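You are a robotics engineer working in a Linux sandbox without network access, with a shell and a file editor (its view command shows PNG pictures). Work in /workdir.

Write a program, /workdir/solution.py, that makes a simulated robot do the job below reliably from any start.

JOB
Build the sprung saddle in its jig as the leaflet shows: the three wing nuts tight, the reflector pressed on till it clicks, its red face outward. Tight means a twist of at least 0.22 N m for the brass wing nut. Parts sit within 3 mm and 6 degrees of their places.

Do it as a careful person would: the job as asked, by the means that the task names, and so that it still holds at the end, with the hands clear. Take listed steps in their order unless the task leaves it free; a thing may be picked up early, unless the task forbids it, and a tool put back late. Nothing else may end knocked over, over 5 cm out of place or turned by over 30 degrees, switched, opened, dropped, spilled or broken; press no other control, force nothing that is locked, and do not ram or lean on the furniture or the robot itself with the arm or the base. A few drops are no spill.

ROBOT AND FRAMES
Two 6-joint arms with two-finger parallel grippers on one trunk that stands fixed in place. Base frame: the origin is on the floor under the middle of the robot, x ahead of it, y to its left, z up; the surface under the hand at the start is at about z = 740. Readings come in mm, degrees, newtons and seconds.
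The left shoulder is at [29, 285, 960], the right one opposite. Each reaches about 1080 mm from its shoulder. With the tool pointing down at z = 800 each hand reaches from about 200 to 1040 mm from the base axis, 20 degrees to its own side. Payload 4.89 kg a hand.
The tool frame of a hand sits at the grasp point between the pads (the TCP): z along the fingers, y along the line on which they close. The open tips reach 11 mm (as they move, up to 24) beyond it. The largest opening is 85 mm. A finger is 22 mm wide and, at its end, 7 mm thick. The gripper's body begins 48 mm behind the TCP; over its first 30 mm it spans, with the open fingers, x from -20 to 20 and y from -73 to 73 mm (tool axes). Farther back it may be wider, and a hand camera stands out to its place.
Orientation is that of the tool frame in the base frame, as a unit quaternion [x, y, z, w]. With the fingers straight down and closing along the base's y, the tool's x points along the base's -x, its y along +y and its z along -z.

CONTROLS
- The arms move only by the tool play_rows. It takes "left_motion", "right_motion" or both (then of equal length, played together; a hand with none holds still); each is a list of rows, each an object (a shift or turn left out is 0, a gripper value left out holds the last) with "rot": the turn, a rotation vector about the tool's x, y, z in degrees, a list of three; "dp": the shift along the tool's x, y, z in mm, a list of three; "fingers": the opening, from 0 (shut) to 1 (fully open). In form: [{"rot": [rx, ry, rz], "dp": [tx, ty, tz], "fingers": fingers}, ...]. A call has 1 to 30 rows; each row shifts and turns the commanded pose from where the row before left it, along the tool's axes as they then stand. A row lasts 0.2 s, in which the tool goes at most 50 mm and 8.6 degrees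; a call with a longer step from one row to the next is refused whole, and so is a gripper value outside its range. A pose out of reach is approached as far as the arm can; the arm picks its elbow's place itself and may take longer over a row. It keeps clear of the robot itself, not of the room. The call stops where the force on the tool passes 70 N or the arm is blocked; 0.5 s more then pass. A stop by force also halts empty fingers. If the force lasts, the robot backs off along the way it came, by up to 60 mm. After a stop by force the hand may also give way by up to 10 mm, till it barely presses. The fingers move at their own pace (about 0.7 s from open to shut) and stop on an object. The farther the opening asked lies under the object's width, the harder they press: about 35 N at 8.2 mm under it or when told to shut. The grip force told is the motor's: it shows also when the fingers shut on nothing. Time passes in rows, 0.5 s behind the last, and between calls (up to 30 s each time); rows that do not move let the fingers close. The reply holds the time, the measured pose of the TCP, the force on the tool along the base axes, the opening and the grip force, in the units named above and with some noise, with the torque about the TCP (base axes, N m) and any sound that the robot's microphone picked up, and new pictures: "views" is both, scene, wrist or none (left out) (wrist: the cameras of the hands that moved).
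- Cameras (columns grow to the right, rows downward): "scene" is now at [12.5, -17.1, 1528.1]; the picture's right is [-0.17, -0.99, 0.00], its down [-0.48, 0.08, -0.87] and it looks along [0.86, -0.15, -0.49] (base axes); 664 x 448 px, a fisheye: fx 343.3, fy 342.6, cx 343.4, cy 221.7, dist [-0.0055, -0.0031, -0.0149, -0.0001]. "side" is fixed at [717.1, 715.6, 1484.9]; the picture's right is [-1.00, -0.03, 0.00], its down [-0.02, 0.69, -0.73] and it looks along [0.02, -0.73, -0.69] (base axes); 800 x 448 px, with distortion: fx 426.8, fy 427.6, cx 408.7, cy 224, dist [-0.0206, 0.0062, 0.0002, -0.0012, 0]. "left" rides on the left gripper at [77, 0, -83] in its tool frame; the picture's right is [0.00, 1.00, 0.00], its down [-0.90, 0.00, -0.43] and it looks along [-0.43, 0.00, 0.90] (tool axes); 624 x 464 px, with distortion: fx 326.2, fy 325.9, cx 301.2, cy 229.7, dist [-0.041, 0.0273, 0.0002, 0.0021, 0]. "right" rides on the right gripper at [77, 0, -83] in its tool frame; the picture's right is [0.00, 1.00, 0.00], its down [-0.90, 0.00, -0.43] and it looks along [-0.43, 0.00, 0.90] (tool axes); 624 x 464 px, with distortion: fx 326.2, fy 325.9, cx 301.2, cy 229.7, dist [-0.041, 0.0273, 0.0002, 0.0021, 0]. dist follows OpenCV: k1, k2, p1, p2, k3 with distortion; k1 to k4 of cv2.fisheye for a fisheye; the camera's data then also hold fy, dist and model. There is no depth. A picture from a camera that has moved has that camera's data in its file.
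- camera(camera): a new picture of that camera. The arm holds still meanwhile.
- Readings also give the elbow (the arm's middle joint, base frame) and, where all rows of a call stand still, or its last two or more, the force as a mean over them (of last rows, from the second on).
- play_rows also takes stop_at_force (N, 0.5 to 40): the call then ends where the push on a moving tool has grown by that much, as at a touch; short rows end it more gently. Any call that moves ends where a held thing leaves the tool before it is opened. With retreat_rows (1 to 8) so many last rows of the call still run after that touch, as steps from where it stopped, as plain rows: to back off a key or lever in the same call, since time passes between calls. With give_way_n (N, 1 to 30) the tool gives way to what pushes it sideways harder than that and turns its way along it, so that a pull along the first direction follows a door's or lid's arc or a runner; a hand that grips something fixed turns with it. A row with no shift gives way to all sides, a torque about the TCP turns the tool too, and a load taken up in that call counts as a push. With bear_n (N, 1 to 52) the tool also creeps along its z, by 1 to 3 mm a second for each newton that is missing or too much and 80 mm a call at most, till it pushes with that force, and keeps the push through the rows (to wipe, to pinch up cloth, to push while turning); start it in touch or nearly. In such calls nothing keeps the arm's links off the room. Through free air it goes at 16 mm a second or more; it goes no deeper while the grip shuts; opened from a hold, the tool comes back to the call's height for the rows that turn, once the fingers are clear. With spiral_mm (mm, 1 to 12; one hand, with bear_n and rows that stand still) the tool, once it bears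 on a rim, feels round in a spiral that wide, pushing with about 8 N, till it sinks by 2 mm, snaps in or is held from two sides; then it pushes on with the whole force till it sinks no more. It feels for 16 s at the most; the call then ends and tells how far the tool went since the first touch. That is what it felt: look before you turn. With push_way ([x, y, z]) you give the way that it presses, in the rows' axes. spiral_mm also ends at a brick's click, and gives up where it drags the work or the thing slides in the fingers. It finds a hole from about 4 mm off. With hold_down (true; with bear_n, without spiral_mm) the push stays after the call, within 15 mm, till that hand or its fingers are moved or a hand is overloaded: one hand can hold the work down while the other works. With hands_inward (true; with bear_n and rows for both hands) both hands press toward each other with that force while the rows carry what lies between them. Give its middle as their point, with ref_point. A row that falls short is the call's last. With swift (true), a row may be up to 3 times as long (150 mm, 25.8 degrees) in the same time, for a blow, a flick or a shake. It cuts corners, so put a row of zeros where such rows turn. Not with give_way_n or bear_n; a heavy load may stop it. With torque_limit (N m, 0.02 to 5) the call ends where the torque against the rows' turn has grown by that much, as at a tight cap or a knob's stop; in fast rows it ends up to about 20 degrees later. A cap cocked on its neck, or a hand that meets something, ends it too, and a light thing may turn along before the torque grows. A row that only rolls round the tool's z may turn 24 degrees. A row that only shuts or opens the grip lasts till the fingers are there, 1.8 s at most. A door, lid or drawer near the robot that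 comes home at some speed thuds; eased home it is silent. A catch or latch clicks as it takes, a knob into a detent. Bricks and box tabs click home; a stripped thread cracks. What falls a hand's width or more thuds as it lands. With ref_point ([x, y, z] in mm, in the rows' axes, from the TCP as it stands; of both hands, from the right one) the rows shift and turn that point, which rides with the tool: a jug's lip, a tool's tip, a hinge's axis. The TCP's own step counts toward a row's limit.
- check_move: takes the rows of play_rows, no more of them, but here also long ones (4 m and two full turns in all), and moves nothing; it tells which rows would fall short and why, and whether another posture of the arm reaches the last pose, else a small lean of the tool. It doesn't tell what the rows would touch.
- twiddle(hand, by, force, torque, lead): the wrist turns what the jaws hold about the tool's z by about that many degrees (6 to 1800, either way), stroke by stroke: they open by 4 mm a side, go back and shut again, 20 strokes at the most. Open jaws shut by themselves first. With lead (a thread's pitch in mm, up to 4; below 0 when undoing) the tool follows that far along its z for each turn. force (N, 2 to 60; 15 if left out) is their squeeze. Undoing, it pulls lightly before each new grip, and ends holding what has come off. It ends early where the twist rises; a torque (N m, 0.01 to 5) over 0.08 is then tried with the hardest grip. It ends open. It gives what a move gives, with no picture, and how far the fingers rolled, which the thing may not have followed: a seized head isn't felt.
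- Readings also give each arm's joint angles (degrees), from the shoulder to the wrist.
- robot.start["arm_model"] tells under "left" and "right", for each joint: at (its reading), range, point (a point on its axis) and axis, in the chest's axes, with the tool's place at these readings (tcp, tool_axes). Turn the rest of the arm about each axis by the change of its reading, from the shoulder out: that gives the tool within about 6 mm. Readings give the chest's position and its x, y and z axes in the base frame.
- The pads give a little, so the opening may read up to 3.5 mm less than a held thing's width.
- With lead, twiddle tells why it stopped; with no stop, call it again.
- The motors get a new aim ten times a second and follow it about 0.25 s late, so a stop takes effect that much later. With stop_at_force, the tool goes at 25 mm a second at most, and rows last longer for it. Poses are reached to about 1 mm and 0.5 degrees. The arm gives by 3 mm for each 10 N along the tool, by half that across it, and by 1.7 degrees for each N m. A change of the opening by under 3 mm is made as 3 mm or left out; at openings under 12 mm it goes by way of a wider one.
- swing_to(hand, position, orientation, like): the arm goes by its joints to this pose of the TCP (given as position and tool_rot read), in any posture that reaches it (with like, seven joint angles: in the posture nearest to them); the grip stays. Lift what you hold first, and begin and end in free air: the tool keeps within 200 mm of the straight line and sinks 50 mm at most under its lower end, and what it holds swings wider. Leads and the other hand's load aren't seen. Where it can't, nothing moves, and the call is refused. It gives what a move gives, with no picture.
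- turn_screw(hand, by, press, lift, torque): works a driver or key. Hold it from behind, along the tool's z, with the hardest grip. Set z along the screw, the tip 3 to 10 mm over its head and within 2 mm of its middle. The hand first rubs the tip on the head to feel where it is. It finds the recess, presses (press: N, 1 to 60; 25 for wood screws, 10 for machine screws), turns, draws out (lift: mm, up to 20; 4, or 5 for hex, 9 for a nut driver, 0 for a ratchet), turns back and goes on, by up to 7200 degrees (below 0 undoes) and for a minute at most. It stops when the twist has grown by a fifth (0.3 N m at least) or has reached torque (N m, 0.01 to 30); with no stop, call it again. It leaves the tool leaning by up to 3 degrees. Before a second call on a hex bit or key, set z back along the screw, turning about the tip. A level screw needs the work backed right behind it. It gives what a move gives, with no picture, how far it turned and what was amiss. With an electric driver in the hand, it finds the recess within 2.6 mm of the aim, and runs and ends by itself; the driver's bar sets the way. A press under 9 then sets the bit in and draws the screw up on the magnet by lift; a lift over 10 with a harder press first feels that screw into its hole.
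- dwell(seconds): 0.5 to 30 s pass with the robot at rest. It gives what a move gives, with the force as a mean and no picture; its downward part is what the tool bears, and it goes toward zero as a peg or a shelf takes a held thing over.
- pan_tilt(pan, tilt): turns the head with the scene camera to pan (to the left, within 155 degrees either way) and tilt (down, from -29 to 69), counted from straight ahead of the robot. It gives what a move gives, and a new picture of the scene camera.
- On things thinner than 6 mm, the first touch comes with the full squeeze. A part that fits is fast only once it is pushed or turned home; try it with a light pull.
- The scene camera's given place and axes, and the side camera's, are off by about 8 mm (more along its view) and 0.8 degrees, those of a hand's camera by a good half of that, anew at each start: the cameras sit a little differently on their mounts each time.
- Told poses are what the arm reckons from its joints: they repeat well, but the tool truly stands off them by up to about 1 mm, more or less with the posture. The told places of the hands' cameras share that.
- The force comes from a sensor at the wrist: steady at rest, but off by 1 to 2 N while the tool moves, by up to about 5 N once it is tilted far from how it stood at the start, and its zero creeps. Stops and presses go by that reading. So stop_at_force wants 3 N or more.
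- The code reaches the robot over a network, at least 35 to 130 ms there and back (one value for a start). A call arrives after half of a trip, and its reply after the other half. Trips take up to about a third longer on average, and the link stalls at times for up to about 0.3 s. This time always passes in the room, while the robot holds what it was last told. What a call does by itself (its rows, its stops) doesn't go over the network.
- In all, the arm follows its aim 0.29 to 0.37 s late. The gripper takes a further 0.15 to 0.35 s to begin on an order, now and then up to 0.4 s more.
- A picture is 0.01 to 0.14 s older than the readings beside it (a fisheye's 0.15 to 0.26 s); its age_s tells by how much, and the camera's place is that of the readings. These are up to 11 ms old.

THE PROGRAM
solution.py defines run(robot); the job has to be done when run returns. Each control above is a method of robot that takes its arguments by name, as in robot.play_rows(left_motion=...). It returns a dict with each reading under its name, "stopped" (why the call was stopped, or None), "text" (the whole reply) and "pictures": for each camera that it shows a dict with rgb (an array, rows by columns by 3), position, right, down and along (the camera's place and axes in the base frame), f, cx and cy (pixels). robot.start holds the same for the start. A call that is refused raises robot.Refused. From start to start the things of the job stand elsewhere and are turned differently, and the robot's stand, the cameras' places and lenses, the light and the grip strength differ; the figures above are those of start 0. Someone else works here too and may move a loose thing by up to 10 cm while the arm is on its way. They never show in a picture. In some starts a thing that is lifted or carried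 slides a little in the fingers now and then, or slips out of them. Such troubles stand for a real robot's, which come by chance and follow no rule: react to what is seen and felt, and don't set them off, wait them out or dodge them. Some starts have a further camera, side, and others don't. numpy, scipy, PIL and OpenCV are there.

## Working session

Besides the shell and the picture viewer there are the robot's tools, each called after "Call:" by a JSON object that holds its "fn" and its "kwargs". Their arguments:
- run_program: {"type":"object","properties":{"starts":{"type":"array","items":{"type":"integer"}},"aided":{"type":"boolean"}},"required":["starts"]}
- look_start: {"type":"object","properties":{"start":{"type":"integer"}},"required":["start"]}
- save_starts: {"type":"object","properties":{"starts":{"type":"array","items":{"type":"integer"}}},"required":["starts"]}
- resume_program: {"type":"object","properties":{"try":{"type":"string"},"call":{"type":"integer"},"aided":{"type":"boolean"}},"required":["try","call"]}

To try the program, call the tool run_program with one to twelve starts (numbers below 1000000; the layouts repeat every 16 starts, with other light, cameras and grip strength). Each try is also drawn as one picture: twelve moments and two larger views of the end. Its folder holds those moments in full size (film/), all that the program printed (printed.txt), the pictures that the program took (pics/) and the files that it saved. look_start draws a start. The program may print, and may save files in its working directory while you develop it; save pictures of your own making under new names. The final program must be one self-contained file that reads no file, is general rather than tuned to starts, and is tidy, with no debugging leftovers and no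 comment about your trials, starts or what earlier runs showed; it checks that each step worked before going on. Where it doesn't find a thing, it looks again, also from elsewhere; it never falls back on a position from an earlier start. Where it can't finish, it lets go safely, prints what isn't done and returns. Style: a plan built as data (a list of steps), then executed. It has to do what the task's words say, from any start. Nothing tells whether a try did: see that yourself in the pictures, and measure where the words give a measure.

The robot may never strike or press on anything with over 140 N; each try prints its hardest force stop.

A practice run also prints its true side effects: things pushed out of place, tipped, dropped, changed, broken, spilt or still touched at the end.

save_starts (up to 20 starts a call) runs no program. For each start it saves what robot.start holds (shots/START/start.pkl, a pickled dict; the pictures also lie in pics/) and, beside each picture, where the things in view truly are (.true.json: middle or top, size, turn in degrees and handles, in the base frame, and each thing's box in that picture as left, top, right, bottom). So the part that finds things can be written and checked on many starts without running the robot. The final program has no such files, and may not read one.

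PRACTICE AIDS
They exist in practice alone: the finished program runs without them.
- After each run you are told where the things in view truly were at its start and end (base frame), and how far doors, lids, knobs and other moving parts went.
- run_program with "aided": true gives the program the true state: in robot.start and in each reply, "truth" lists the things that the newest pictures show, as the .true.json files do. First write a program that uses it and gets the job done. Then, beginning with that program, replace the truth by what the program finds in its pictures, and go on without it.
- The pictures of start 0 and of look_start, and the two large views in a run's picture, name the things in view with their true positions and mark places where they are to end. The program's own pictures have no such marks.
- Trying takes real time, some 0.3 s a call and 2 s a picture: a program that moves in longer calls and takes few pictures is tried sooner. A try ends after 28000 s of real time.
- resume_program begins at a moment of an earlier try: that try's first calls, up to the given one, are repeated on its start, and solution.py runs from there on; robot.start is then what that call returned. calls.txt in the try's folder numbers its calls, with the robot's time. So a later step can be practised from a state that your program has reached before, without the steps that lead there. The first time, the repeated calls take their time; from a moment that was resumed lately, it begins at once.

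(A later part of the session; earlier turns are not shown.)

```bash
cd /workdir && cat dev/src/50_bench.py
```

```text
# ---------------------------------------------------------------- what lies on the bench

KIT = {"buffer": 4, "seat": 2, "spacer": 1, "spring": 2, "cup": 2, "frame": 1, "nut": 3, "post": 1, "collar": 1,
       "reflector": 1}
ROUND = {"buffer", "seat", "spacer", "spring", "cup", "post", "collar"}
ENDS_ALIKE = {"buffer", "spacer", "spring", "post", "collar"}
UPRIGHT, LYING, UPSIDE_DOWN = np.eye(4), turn(Y, 90), turn(Y, 180)
RESTS = {  # how a part may lie, and after what turn about the vertical it looks the same
    **{kind: [(UPRIGHT, 0), (LYING, 180)] for kind in ENDS_ALIKE},
    "seat": [(UPRIGHT, 0), (UPSIDE_DOWN, 0)],
    "cup": [(UPRIGHT, 0), (UPSIDE_DOWN, 0)],
    "frame": [(UPRIGHT, 360)],
    "nut": [(UPRIGHT, 180), (turn(X, 125), 360)] + [(turn(X, 91) @ turn(Z, roll), 360) for roll in (-19, 19)],
    "reflector": [(UPRIGHT, 360), (LYING, 180), (turn(Y, -90), 180), (turn(X, 90), 360)],
}
CORNER, CELL, CELLS = np.array([300.0, -800.0]), 2.0, (450, 800)
MAP = CORNER + CELL * (lattice(*map(np.arange, CELLS)) + 0.5)


def cells(points):
    return tuple(np.clip(((points[..., i] - CORNER[i]) / CELL).astype(int), 0, CELLS[i] - 1) for i in (0, 1))


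def edge_worth(solid):
    """The square mm of colour that a mm of edge is worth as evidence; among a spring's coils edges are cheap."""
    return 2.0 if solid.main_paint == COIL else 6.0


def stamp(heights, solid, pose):
    points = carry(pose, solid.points)
    np.maximum.at(heights, cells(points), points[:, 2])


class Thing:
    def __init__(self, kind, pose):
        self.kind, self.solid, self.pose = kind, SOLIDS[kind], pose
        self.gain = self.colour = self.share = self.exposure = self.moves = 0

    @property
    def middle(self):
        return carry(self.pose, self.solid.middle)

    @property
    def spot(self):
        return self.pose[:3, 3] if self.kind == "frame" else self.middle

    @property
    def likely(self):
        return self.share > (0.18 if self.kind == "spring" else 0.24) and self.gain > 60 and self.colour > -0.08

    def overlaps(self, solid, pose):
        (small, at), (large, place) = sorted([(self.solid, self.pose), (solid, pose)], key=lambda pair: pair[0].radius)
        core = small.middle + 0.8 * (small.points[thin(len(small.points), 300)] - small.middle)
        skin = large.points[large.points[:, 2] > SHELL_FLOOR + 1] if large is SHELL else large.points
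        return np.mean(cKDTree(skin).query(carry(inverse(place) @ at, core), distance_upper_bound=3)[0] < 3) > 0.2


def from_above(views, read, heights, cover=()):
    """For each cell of the map: the mean of read(view) over the views that show the cell at this height."""
    coarse = np.c_[MAP, heights.ravel()].reshape(*CELLS, 3)[::2, ::2].reshape(-1, 3)
    total, count = 0.0, 0.0
    for view in views:
        near = 1e5 * view.shows(coarse, cover) / np.sum((coarse - view.eye) ** 2, 1)
        total = total + near[:, None] ** 2 * sample(read(view), view.project(coarse)).reshape(len(coarse), -1)
        count = count + near[:, None] ** 2
    mean = np.float32(total / (count + 1e-3)).reshape(CELLS[0] // 2, CELLS[1] // 2, -1)
    return cv2.resize(mean, CELLS[::-1])


def find_red(views, table):
    """The shell is the largest red patch: returns roughly its origin, and the way to its thin end, the nose."""
    def redness(view):
        return np.float32(view.rgb[..., 0] > 2.0 * view.rgb[..., 1] + 10)
    red = np.uint8(from_above(views, redness, np.full(CELLS, table + 15)) > 0.5)
    red = cv2.morphologyEx(cv2.morphologyEx(red, cv2.MORPH_CLOSE, disc(4)), cv2.MORPH_OPEN, disc(10))
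    labels = cv2.connectedComponents(red)[1].ravel()
    if not labels.any():
        return None, None
    patch = MAP[labels == np.bincount(labels)[1:].argmax() + 1]
    middle = patch.mean(0)
    way = np.linalg.svd(patch - middle, full_matrices=False)[2][0]
    way *= np.sign(np.mean(((patch - middle) @ way) ** 3))
    return middle + 17 * way, way


def find_shell(views, table):
    """The shell's pose, if the views show it."""
    origin, way = find_red(views, table)
    if origin is None:
        return None
    offsets, best = lattice(*[np.arange(-20, 21, 2)] * 2, np.arange(-12, 13, 3)), []
    for yaw in heading(way) + np.arange(-12, 13, 1.5):
        pose = shift(*origin, table + BOARD_THICK) @ turn(Z, yaw)
        votes = sum(view.echo(*view.contour(SHELL, pose, 80)[:2], offsets) for view in views)
        best.append((votes.max(), shift(*offsets[votes.argmax()]) @ pose))
    pose, share = fit(SHELL, max(best, key=lambda b: b[0])[1], views, (5, 5, 5, 0.1, 0.1, 2), (6, 4, 3, 2, 1.5))
    return pose if share > 0.25 else None


class Bench:
    """The jig, what is built on the shell, the loose things, and maps of how high all this stands."""

    def __init__(self, shell, views):
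        self.shell, self.built, self.things, self.doubted = shell, [], [], []
        self.jig = fit(JIG, shell, views, (3, 3, 0.3, 0.05, 0.05, 1), (5, 3, 2, 1.5), [(SHELL, shell)])[0]
        self.table, self.holder = self.jig[2, 3] - BOARD_THICK, carry(self.jig, np.r_[HOLDER, 0])
        x, y, _ = carry(inverse(self.jig), np.c_[MAP, np.full(len(MAP), self.table)]).T.reshape(3, *CELLS)
        self.brink = polygon_distance(BOARD, np.c_[x.ravel(), y.ravel()]).reshape(CELLS)
        in_tray = polygon_distance(TRAY, np.c_[x.ravel(), y.ravel()]).reshape(CELLS) < 0
        self.floor = np.float32(self.table + BOARD_THICK * (self.brink < 0) + SHELL_FLOOR * in_tray)
        leaflet = (np.abs(x + 5) < 232) * np.clip((-160 - y) * 2.2, 0, 280)
        gaudy = np.uint8((from_above(views, self.paints, self.floor + 10)[..., -1] > 110) & (self.brink > 12))
        cloths = cv2.morphologyEx(cv2.morphologyEx(gaudy, cv2.MORPH_OPEN, disc(3)), cv2.MORPH_CLOSE, disc(3))
        cloths = gaudy & cv2.dilate(cv2.morphologyEx(cloths, cv2.MORPH_OPEN, disc(15)), disc(10))
        self.clutter = np.maximum(leaflet, 50.0 * cv2.morphologyEx(cloths, cv2.MORPH_CLOSE, disc(10)))
        self.zone = (self.clutter == 0) & (self.brink < 260) & (MAP[:, 0].reshape(CELLS) < 1140)
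        self.fixtures = np.maximum(self.floor, np.float32(self.table + self.clutter))
        stamp(self.fixtures, JIG, self.jig)

    def paints(self, view):
        if view.paints is None:
            view.paints = read_paints(view, self.jig)
        return view.paints

    def assembly(self):
        return [(SHELL, self.shell)] + [(SOLIDS[kind], self.shell @ place) for kind, place in self.built]

    def solids(self, without=None):
        return self.assembly() + [(thing.solid, thing.pose) for thing in self.things if thing is not without]

    def missing(self):
        return Counter(KIT) - Counter([kind for kind, _ in self.built] + [thing.kind for thing in self.things])

    def rested(self, solid, pose, offsets=np.zeros((1, 3))):
        """The level offsets, each with the rise or fall that brings the solid to rest on what is under it."""
        points = carry(pose, solid.edges[solid.sharp, 0])
        points = points[thin(len(points), 250)] + offsets[:, None]
        return np.c_[offsets[:, :2], (self.floor[cells(points)] - points[..., 2]).max(1)]

    def settle(self, thing, most):
        """Lays a thing flat that is tilted by at most so many degrees; tells whether it did."""
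        up = thing.pose[2, :3]
        flat = unit(up * [1, 1, 0]) if thing.kind in ROUND and abs(up[2]) < 0.3 else np.eye(3)[np.abs(up).argmax()]
        flat = thing.pose[:3, :3] @ flat * np.sign(flat @ up)
        if angle(flat, Z) > most or thing.kind == "nut" and up[2] < 0.5:
            return False
        thing.pose = about(thing.middle, align(flat, Z)) @ thing.pose
        rise = self.rested(thing.solid, thing.pose)[0]
        thing.pose = shift(*rise * (-1 - most / 4 < rise[2] < max(6, 1 + most / 4))) @ thing.pose
        return True

    def attitudes(self, kind, spot):
        """The ways that a part may lie here: flat, or tipped over the board's edge."""
        step = 6 if kind == "frame" else 12 if kind in ("spring", "post", "spacer") else 20
        poses = [turn(Z, yaw) @ rest for rest, period in RESTS[kind] for yaw in range(0, max(period, 1), step)]
        if -5 < self.brink[cells(spot)] < SOLIDS[kind].radius and kind != "frame":
            outward = unit(np.array([self.brink[cells(spot + 4 * d)] - self.brink[cells(spot - 4 * d)] for d in (X, Y, Z)]))
            poses += [turn(np.cross(Z, outward), tilt) @ pose for pose in poses for tilt in (15, 30)]
        return poses

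    def tint(self, solid, pose, views, offsets, cover, most):
        """For each offset of the solid: the colours' evidence, in square mm and as a mean. Its paints count for it
        within its outline, and against it just outside."""
        inside, outside, area = np.zeros(len(offsets)), np.zeros(len(offsets)), 1e-6
        for view in views:
            eye, skin, paints = carry(inverse(pose), view.eye), solid.skin, self.paints(view)
            facing = np.einsum("ni,ni->n", unit(eye - skin[:, 0]), skin[:, 1])
            front = np.flatnonzero(facing > 0.15)
            keep = front[thin(len(front), most)]
            weight = 4 * len(front) / len(keep)
            keep = keep[view.sees(solid, pose, skin[keep, 0], cover)]
            weight = weight * facing[keep] * (0.7 + 0.3 * skin[keep, 1] @ pose[2, :3])
            u, v = view.shifted(carry(pose, skin[keep, 0]), offsets)
            inside += (paints[v, u, solid.paint[keep]] / 170 - 1) @ weight
            area += weight.sum()
            halo = solid.halo(eye, 3.5)
            u, v = view.shifted(carry(pose, halo[view.sees(solid, pose, halo, cover)]), offsets)
            outside += np.maximum(paints[v, u, solid.main_paint] / 170 - 1, 0).sum(1) * solid.radius
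        return (inside - outside) / len(views), inside / area

    def votes(self, solid, pose, views, offsets, cover):
        """For each offset of the solid: the evidence from colours and edges."""
        contours = [(view, *view.contour(solid, pose, 90, cover)) for view in views]
        edges = sum(length * (view.echo(points, ways, offsets) - 0.15 * len(points)) for view, points, ways, _, length in contours)
        return self.tint(solid, pose, views, offsets, cover, 90)[0] + edge_worth(solid) * edges / len(views)

    def judge(self, thing, views, cover, slack):
        """Lays the thing on the pictures' edges and tells how well they bear it out."""
        thing.pose, thing.share = fit(thing.solid, thing.pose, views, slack, cover=cover)
        if thing.kind == "post":  # chrome shows faint edges, while any long edge passes for a post out of its holder
            thing.share += 0.12 if apart(thing.middle, self.holder) < 5 else -0.08
        gain, colour = self.tint(thing.solid, thing.pose, views, np.zeros((1, 3)), cover, 400)
        length = np.mean([len(c[0]) * c[3] for c in (view.contour(thing.solid, thing.pose, 200, cover) for view in views)])
        thing.gain = gain[0] + 2 * edge_worth(thing.solid) * length * (thing.share - 0.27)
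        bulk = carry(thing.pose, thing.solid.points[thin(len(thing.solid.points), 60)])
        thing.colour, thing.exposure = colour[0], sum(view.shows(bulk, cover).mean() for view in views)
        return thing

    def identify(self, kind, spot, views, cover):
        """The pose in which a part of this kind best explains what the views show near the spot."""
        solid, spot = SOLIDS[kind], np.array([*spot[:2], self.floor[cells(spot)]])
        cover = [(other, place) for other, place in cover if apart(place[:3, 3], spot) < other.radius + solid.radius + 120]
        around = spot + lattice([-8, 8], [-8, 8], [8])
        views = sorted((view for view in views if view.shows(around, cover).any()), key=lambda v: np.linalg.norm(v.eye - spot))[:4]
        if not views:
            return Thing(kind, shift(*spot))
        level, tries = lattice(*[np.linspace(-1, 1, 15) * max(12, solid.radius / 5)] * 2, [0]), []
        for attitude in self.attitudes(kind, spot):
            pose = shift(*spot) @ attitude @ shift(*-solid.middle * (kind != "frame"))
            pose = shift(*self.rested(solid, pose)[0]) @ pose
            offsets = self.rested(solid, pose, level)
            gain = self.votes(solid, pose, views[:3], offsets, cover)
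            tries.append((gain.max(), shift(*offsets[gain.argmax()]) @ pose))
        tries = [self.judge(Thing(kind, pose), views, cover, (3, 3, 0.7, 4, 4, 8))
                 for _, pose in sorted(tries, key=lambda t: -t[0])[:3]]
        return max(tries, key=lambda thing: thing.gain)

    def spots(self, kind, above, count):
        """Where the map shows most of this kind's paints."""
        solid = SOLIDS[kind]
        paints = np.unique(solid.paint[solid.paint != ANY]) if kind != "post" else [ANY]
        strength = np.float32(np.maximum(above[..., paints].max(2) / 170 - 0.6, 0) * above[..., -2] / 255)
        strength = blur(strength * self.zone, min(solid.radius, 35) / 2.5 / CELL)
        peaks = np.flatnonzero((strength == cv2.dilate(strength, disc(6))) & (strength > 0.03))
        return MAP[peaks[np.argsort(-strength.ravel()[peaks])[:count]]]

    def search(self, views, wanted):
        """Adds to the things those of the wanted kinds and numbers that the views show, the clearest first."""
        above, wanted, found = from_above(views, self.paints, self.floor + 8, self.assembly()), Counter(wanted), {}
        for spare, least in ((2, 0.45), (5, 0.35), (8, 0.0)):
            cover, taken = self.solids(), np.zeros(CELLS, np.float32)
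            for solid, pose in cover:
                if pose[2, 3] < self.shell[2, 3] + 50:
                    stamp(taken, solid, pose)
            above[cv2.dilate(taken, disc(2)) > self.floor + 1.5] = 0
            for kind in +wanted:
                in_holder = kind == "post" and spare == 2
                for spot in [self.holder] if in_holder else self.spots(kind, above, wanted[kind] + spare):
                    if (kind, *spot) not in found:
                        found[(kind, *spot)] = self.identify(kind, spot, views, cover)
            for thing in sorted(found.values(), key=lambda thing: -thing.gain):
                if wanted[thing.kind] and thing.likely and thing.share > least and thing.exposure > 0.7:
                    doubts = sum(other.kind == thing.kind and apart(other.middle, thing.middle) < 12 for other in self.doubted)
                    if doubts < 2 and not any(thing.overlaps(*other) for other in self.solids()):
                        self.things.append(thing)
                        wanted[thing.kind] -= 1
```

```bash
cd /workdir && cat dev/src/55_plans.py dev/src/58_steps.py
```

```text
# ---------------------------------------------------------------- room for the hand

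def box_points(xs, ys, zs, spacing):
    points = lattice(*(np.linspace(a, b, int(np.ceil((b - a) / spacing)) + 1) for a, b in (xs, ys, zs)))
    return points[np.any((points == points.min(0)) | (points == points.max(0)), 1)]


@lru_cache(None)
def hand_points(opening):
    """Points on the fingers, and on the rest of the hand."""
    tip, y = tip_reach(opening), opening / 2
    finger = np.r_[box_points((-11, 11), (y, y + 7), (tip - 38, tip - 2), 3.8), box_points((-9, 9), (y, y + 7), (tip, tip), 3.8),
                   box_points((-7.5, 7.5), (y + 7, y + 13), (tip - 42, tip - 7), 5)]
    half = np.r_[box_points((-14, 14), (y, y + 30), (-55, tip - 43), 10), box_points((-20, 20), (0, 73), (-80, -48), 10),
                 box_points((-14, 14), (y + 30, y + 31 + (42.5 - y) / 2), (-55, tip - 58), 10)]
    back = np.r_[box_points((36, 95), (-22, 22), (-125, -80), 10), box_points((-57, -42), (-16, 16), (-120, -82), 11),
                 box_points((-38, 38), (-38, 38), (-190, -82), 13)]
    return np.r_[finger, finger * [1, -1, 1]], np.r_[half, half * [1, -1, 1], back]


class Relief:
    """How high all things stand, widened by several margins."""

    def __init__(self, bench, without=None):
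        heights = bench.fixtures.copy()
        for solid, pose in bench.solids(without):
            stamp(heights, solid, pose)
        self.tight, self.loose, self.roomy = (cv2.dilate(heights, disc(radius)) for radius in (1, 3, 7))
        self.wide = cv2.dilate(heights, np.ones((55, 55)))

    @staticmethod
    def sunk(heights, pose, points):
        points = carry(pose, points)
        return (heights[cells(points)] - points[:, 2]).max()

    def rise(self, arm, pose, opening):
        """How far the hand has to be raised from this pose to touch nothing."""
        tips, body = hand_points(round(opening))
        return max(self.sunk(self.tight, pose, tips) + 1.5, self.sunk(self.loose, pose, body) + 4,
                   self.sunk(self.wide, UPRIGHT, arm.joints(pose)) + 62)

    def spare(self, arm, pose, width, room):
        """How far above this pose the hand has to stay to hold a thing and to let it go."""
        return max(0, self.rise(arm, pose, width), self.rise(arm, pose, width + room))

    def crowding(self, pose, opening):
        """What it costs that the hand comes near to things."""
        tips, body = hand_points(round(opening))
        return sum(np.clip(self.sunk(heights, pose, points) + gap, 0, 6)
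                   for heights, points, gap in ((self.loose, tips, 0), (self.roomy, body, 10)))

    def route(self, arm, goal, opening):
        """Poses that lead up, across just over all that stands in the way, and down to the goal."""
        points = np.concatenate([p for width in (arm.width, opening) for p in hand_points(round(width))])
        if arm.load:
            points = np.r_[points, carry(arm.load.held, arm.load.thing.solid.points)]
        way = arm.between(arm.aim, goal, np.linspace(0, 1, 12 + int(apart(arm.aim[:3, 3], goal[:3, 3]) / 15)))
        rises = [max(self.sunk(self.roomy, pose, points) + 14, self.sunk(self.wide, UPRIGHT, arm.joints(pose)) + 75)
                 for pose in way]
        if max(rises) <= 0:
            return [goal]
        top, legs = max(pose[2, 3] + rise for pose, rise in zip(way, rises)), []
        for end in (arm.aim, goal):
            high = raised(end, max(0, top - end[2, 3]))
            near = arm.drawn_in(high)
            legs.append([] if top <= end[2, 3] else [high] if near is high else [raised(end, min(50, top - end[2, 3])), near])
        return legs[0] + legs[1][::-1] + [goal]


# ---------------------------------------------------------------- grips, and where they lead

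# How a part can be gripped: the turns of the closing line about the part's z; the width there; the heights of what
# the pads bear on; the heights to aim at; up to what lean of the hand the part can be fitted from this grip; the
# opening to ask for (rubber is only pinched); and how far sideways the pads' contacts lie and spread.
Grip = namedtuple("Grip", "spins width band anchors most_lean asked skew breadth", defaults=(42, 0, 0, 0))
ALL_ROUND = range(0, 360, 15)
GRIPS = {
    "buffer": [Grip(ALL_ROUND, 23.9, (1, 9), (5,), asked=19.0)],
    "seat": [Grip(ALL_ROUND, 40.0, (1, 8), (4.5,), asked=34.0)],
    "spacer": [Grip(ALL_ROUND, 17.8, (0, 54), (42, 27))],
    "spring": [Grip(ALL_ROUND, 33.4, (0, 47), (33, 24), 37)],
    "cup": [Grip(ALL_ROUND, 37.9, (4.4, 11.2), (8,))],
    "frame": [Grip(ALL_ROUND, 29.0, (4, 34), (20,))],
    "nut": [Grip((0, 180), 18.8, (1, 12), (10,), 22), Grip((90, 270), 38.0, (11, 21), (16,), -1, breadth=1.5),
            Grip((70, 110, 250, 290), 37.0, (11, 21), (16,), -1, skew=6.3, breadth=1.5)],
    "post": [Grip(ALL_ROUND, 21.9, (0, 104), (88, 52))],
    "collar": [Grip(ALL_ROUND, 33.9, (1, 13), (7,))],
    "reflector": [Grip((90, 270), 16.0, (3, 28), (20, 15), 32, breadth=8), Grip((0, 180), 43.0, (1, 29), (15,), -1, breadth=5)],
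}
TOPPLES = {"seat": 75, "cup": 60, "buffer": 45, "collar": 45, "nut": 35, "spring": 10}  # lands upright from this tilt
HOVER, DETOUR, FIRST_TWIST = 55.0, 40.0, 110.0

Pick = namedtuple("Pick", "cost arm grip hand opening")
Put = namedtuple("Put", "cost hand spare spin")
Move = namedtuple("Move", "cost pick load put")


class Load:
    """A thing in a hand; held is its pose in the tool frame."""

    def __init__(self, thing, grip, held):
        self.thing, self.grip, self.held = thing, grip, held

    def follow(self, arm):
        """Tells whether the fingers still hold the thing. A nut that they squeeze askew across its wings
        rolls, rising off the ground, till they bear on its hub."""
        hub = GRIPS["nut"][0]
        if self.thing.kind == "nut" and self.grip is not hub and abs(arm.width - hub.width) < 3:
            rolled = min((self.held @ turn(Z, roll) for roll in range(-70, 71, 5)), key=lambda held: abs(abs(held[1, 0]) - 0.3))
            self.grip, self.held = hub, shift(*7 * arm.pose[2, :3] * (1, 0, 1)) @ rolled
        return abs(arm.width - self.grip.width) < 5 and arm.squeeze > 1


def plain_pose(thing):
    """Of the poses in which the thing looks the same, the most upright; a round one gets a level y axis."""
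    pose = thing.pose
    if thing.kind in ENDS_ALIKE and pose[2, 2] < 0:
        pose = pose @ about(thing.solid.middle, UPSIDE_DOWN)
    if thing.kind in ROUND:
        pose = pose @ turn(Z, heading(pose[2, :2]) if abs(pose[2, 2]) < 0.997 else -heading(pose[:3, 0]))
    return pose


def bearing_length(grip, place):
    """How much of what the pads can bear on they cover, in mm; place is the grip's frame in the tool frame."""
    contacts = lattice((-grip.skew, grip.skew), (-grip.breadth, 0, grip.breadth), np.arange(*grip.band) + 0.5)
    contacts = carry(place, np.c_[contacts[:, 0] + contacts[:, 1], 0 * contacts[:, 0], contacts[:, 2]])
    depth = tip_reach(grip.width) - contacts[:, 2]
    covered = np.clip(np.min([11.5 - np.abs(contacts[:, 0]), depth + 0.5, 37 - depth], 0) / 3, 0, 1)
    return covered.reshape(2, -1).sum(1).min() / 3


def picks(arms, thing, around, beside):
    """Yields ways to grip the thing, each after the least that it and all later ones can cost."""
    options = []
    poses, upright = [thing.pose], thing.pose[2, 2] > 0.5
    if thing.kind in ENDS_ALIKE and not upright:
        poses.append(thing.pose @ about(thing.solid.middle, UPSIDE_DOWN))
    leans = [*range(-180, 180, 10), *(-25, -15, -5, 5, 15, 25) * (thing.kind == "nut")]
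    for pose, grip in product(poses, [grip for grip in GRIPS[thing.kind] if not grip.skew or abs(thing.pose[2, 2]) < 0.3]):
        for spin, lean in product(grip.spins, leans):
            frame = pose @ turn(Z, spin)
            hand = frame @ shift(z=grip.anchors[0]) @ turn(Y, -lean) @ DOWN @ shift(z=8 - tip_reach(grip.width))
            if hand[2, 2] < -0.5 and abs(hand[2, 1]) < 0.45:
                tilt = 0.3 * lean_of(hand) + 30 * abs(hand[2, 1])
                options += [(tilt + arm.strain(hand) + arm.strain(raised(hand, HOVER)) + 0.01 * angle(hand[:3, 0], arm.aim[:3, 0]),
                             arm, grip, pose, frame, hand) for arm in arms]
    for least, arm, grip, pose, frame, plain in sorted(options, key=lambda option: option[0]):
        if least == np.inf:
            return
        up, best = unit(Z - plain[2, 1] * plain[:3, 1]), None
        for graze, anchor, side, gap in product((0, 1.5), grip.anchors, (0, 4, -4, 8, -8), (18, 10)):
            cost = least + 4 * graze + 0.4 * abs(side) + 0.5 * (18 - gap) + 3 * (anchor != grip.anchors[0])
            hand = shift(*frame[:3, 2] * (anchor - grip.anchors[0])) @ plain @ shift(x=side)
            if best and cost >= best.cost or thing.kind == "nut" and grip.most_lean > 0 and abs(side) > 4:
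                continue
            rise = max(0, max(around.rise(arm, hand, grip.width + gap), beside.rise(arm, hand, grip.width)) - graze)
            hand = shift(*up * rise / up[2]) @ hand
            bearing = bearing_length(grip, inverse(hand) @ frame)
            if bearing > 2.5 and beside.rise(arm, hand, grip.width + gap) < 0.5 + graze:
                cost += 60 / min(bearing, 12) - 5 + beside.crowding(hand, grip.width + gap)
                cost += 0.2 * apart(carry(hand, tip_reach(grip.width) * Z - 8 * Z), thing.middle) * (thing.kind != "frame")
                if not best or cost < best.cost:
                    best = Pick(cost, arm, grip, hand, grip.width + gap)
        if best:
            yield least, best, Load(thing, grip, inverse(best.hand) @ pose)


def viewing_pose(hand):
    """From a pose over the stud, one from which the camera sees the stud past the part."""
    back = np.clip(25 + np.degrees(np.arcsin(hand[2, 0])), 0, 40)
    return shift(*-back * unit(hand[:2, 0]), 25) @ hand


def fitting(arm, load, step, shell, relief):
    """The best way for this hand to bring its load to the step's place, if there is one."""
    goal, back, best = shell @ step.place, inverse(load.held), None
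    lean = lean_of(goal @ back)
    if lean > load.grip.most_lean:
        return None
    depth = step.entry - step.place[2, 3]
    for spin in ALL_ROUND if step.kind in ROUND or step.kind == "nut" else [0]:
        hand = goal @ turn(Z, spin) @ back
        poses = [hand, raised(hand, depth + 4), viewing_pose(raised(hand, max(depth, STUD_TOP - step.place[2, 3])))]
        if step.kind == "nut":
            poses = poses[1:] + [raised(goal @ turn(Z, spin - share * FIRST_TWIST) @ back, depth) for share in (0.5, 1)]
            if arm.posture(poses[-1])[1] < arm.posture(hand)[1]:
                continue
        cost = 0.3 * lean + sum(map(arm.strain, poses))
        if cost < (best.cost if best else np.inf):
            spare = relief.spare(arm, hand, load.grip.width, 10)
            cost += 0.1 * spare + relief.crowding(raised(hand, spare), load.grip.width + 10)
            if spare <= step.fall and (not best or cost < best.cost):
                best = Put(cost, hand, spare, spin)
    return best


def free_spot(bench, relief, solid):
    """A bare place on the table that both hands reach well."""
    room = cv2.distanceTransform(np.uint8((relief.tight < bench.table + 3) & bench.zone), cv2.DIST_L2, 5).ravel() * CELL
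    worth = np.minimum(room, solid.radius + 70) - 0.15 * np.linalg.norm(MAP - (620, bench.shell[1, 3] / 2), axis=1)
    return np.r_[MAP[worth.argmax()], bench.table]


def setting(arm, load, bench, relief, spot):
    """The best way for this hand to set its load down on the spot, upright if it can."""
    thing, best = load.thing, None
    for lean in sorted(range(-60, 61, 5), key=abs):
        attitude = hand_pose((0, 0, 0), 0, lean)
        tilt = angle((attitude @ load.held)[:3, 2], Z)
        least = 0.3 * (abs(lean) + tilt) + (tilt > TOPPLES.get(thing.kind, 0) + 3) * (60 + 2 * abs(wrap(tilt, 90)))
        if best and least >= best.cost:
            continue
        attitude = shift(*spot - carry(attitude @ load.held, thing.solid.middle)) @ attitude
        attitude = shift(*bench.rested(thing.solid, attitude @ load.held)[0]) @ attitude
        for yaw in ALL_ROUND:
            hand = about(spot, turn(Z, yaw)) @ attitude
            cost = least + arm.strain(hand) + arm.strain(raised(hand, HOVER))
            if cost < (best.cost if best else np.inf):
                spare = max(0, relief.spare(arm, hand, load.grip.width, 14) - 1)
                cost += 3 * spare + 80 * (spare > 4) + relief.crowding(raised(hand, spare), load.grip.width + 14)
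                if not best or cost < best.cost:
                    best = Put(cost, hand, spare, yaw)
    return best


def plan_move(arms, bench, thing, step):
    """How to grip the thing and put it on the step's place; with no put, it first goes to a free spot."""
    thing.pose = plain_pose(thing)
    around, beside = Relief(bench), Relief(bench, thing)
    spot, detour = free_spot(bench, beside, thing.solid), DETOUR * (1 + thing.moves)
    best = Move(np.inf, None, None, None)
    for least, pick, load in picks(arms, thing, around, beside):
        if least >= best.cost:
            break
        put = pick.cost < best.cost and fitting(pick.arm, load, step, bench.shell, beside)
        if put and pick.cost + put.cost < best.cost:
            best = Move(pick.cost + put.cost, pick, load, put)
        put = pick.cost + detour < best.cost and setting(pick.arm, load, bench, beside, spot)
        if put and pick.cost + put.cost + detour < best.cost:
            best = Move(pick.cost + put.cost + detour, pick, load, None)
    return best


# ---------------------------------------------------------------- the plan

# place: where the part ends, in the shell's frame; entry: the height at which its foot meets what guides it;
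# fall: how far it may slide down by itself; host: what it has to be lined up with; finish: how it is made fast.
Step = namedtuple("Step", "name kind place entry fall host finish")


def on_stud(kind, stud, height, entry=STUD_TOP, fall=35, finish="release"):
    return Step(f"{kind} on the {stud} stud", kind, shift(*STUDS[stud], height), entry, fall, "shell", finish)


REAR = ("rear right", "rear left")
PLAN = [
    on_stud("buffer", "nose", SHELL_FLOOR),
    *[on_stud("seat", stud, SHELL_FLOOR) for stud in REAR],
    on_stud("spacer", "nose", 13.0),
    *[on_stud("spring", stud, 11.6, entry=16.2, fall=0) for stud in REAR],
    *[on_stud("cup", stud, 54.7, fall=15) for stud in REAR],
    Step("frame on the studs", "frame", shift(z=67.0), STUD_TOP, 5, "shell", "release"),
    *[on_stud("buffer", stud, 70.0, fall=10) for stud in STUDS],
    *[on_stud("nut", stud, 80.0, fall=8, finish="screw") for stud in STUDS],
    Step("post in the socket", "post", shift(z=70.0), 101.0, 10, "frame", "release"),
    Step("collar on the socket", "collar", shift(z=101.0), 174.8, 35, "post", "release"),
    Step("reflector on the tab", "reflector", shift(TAB_X, 0, 70.4), 67.0 + TAB_TOP, 0, "frame", "click"),
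]
```

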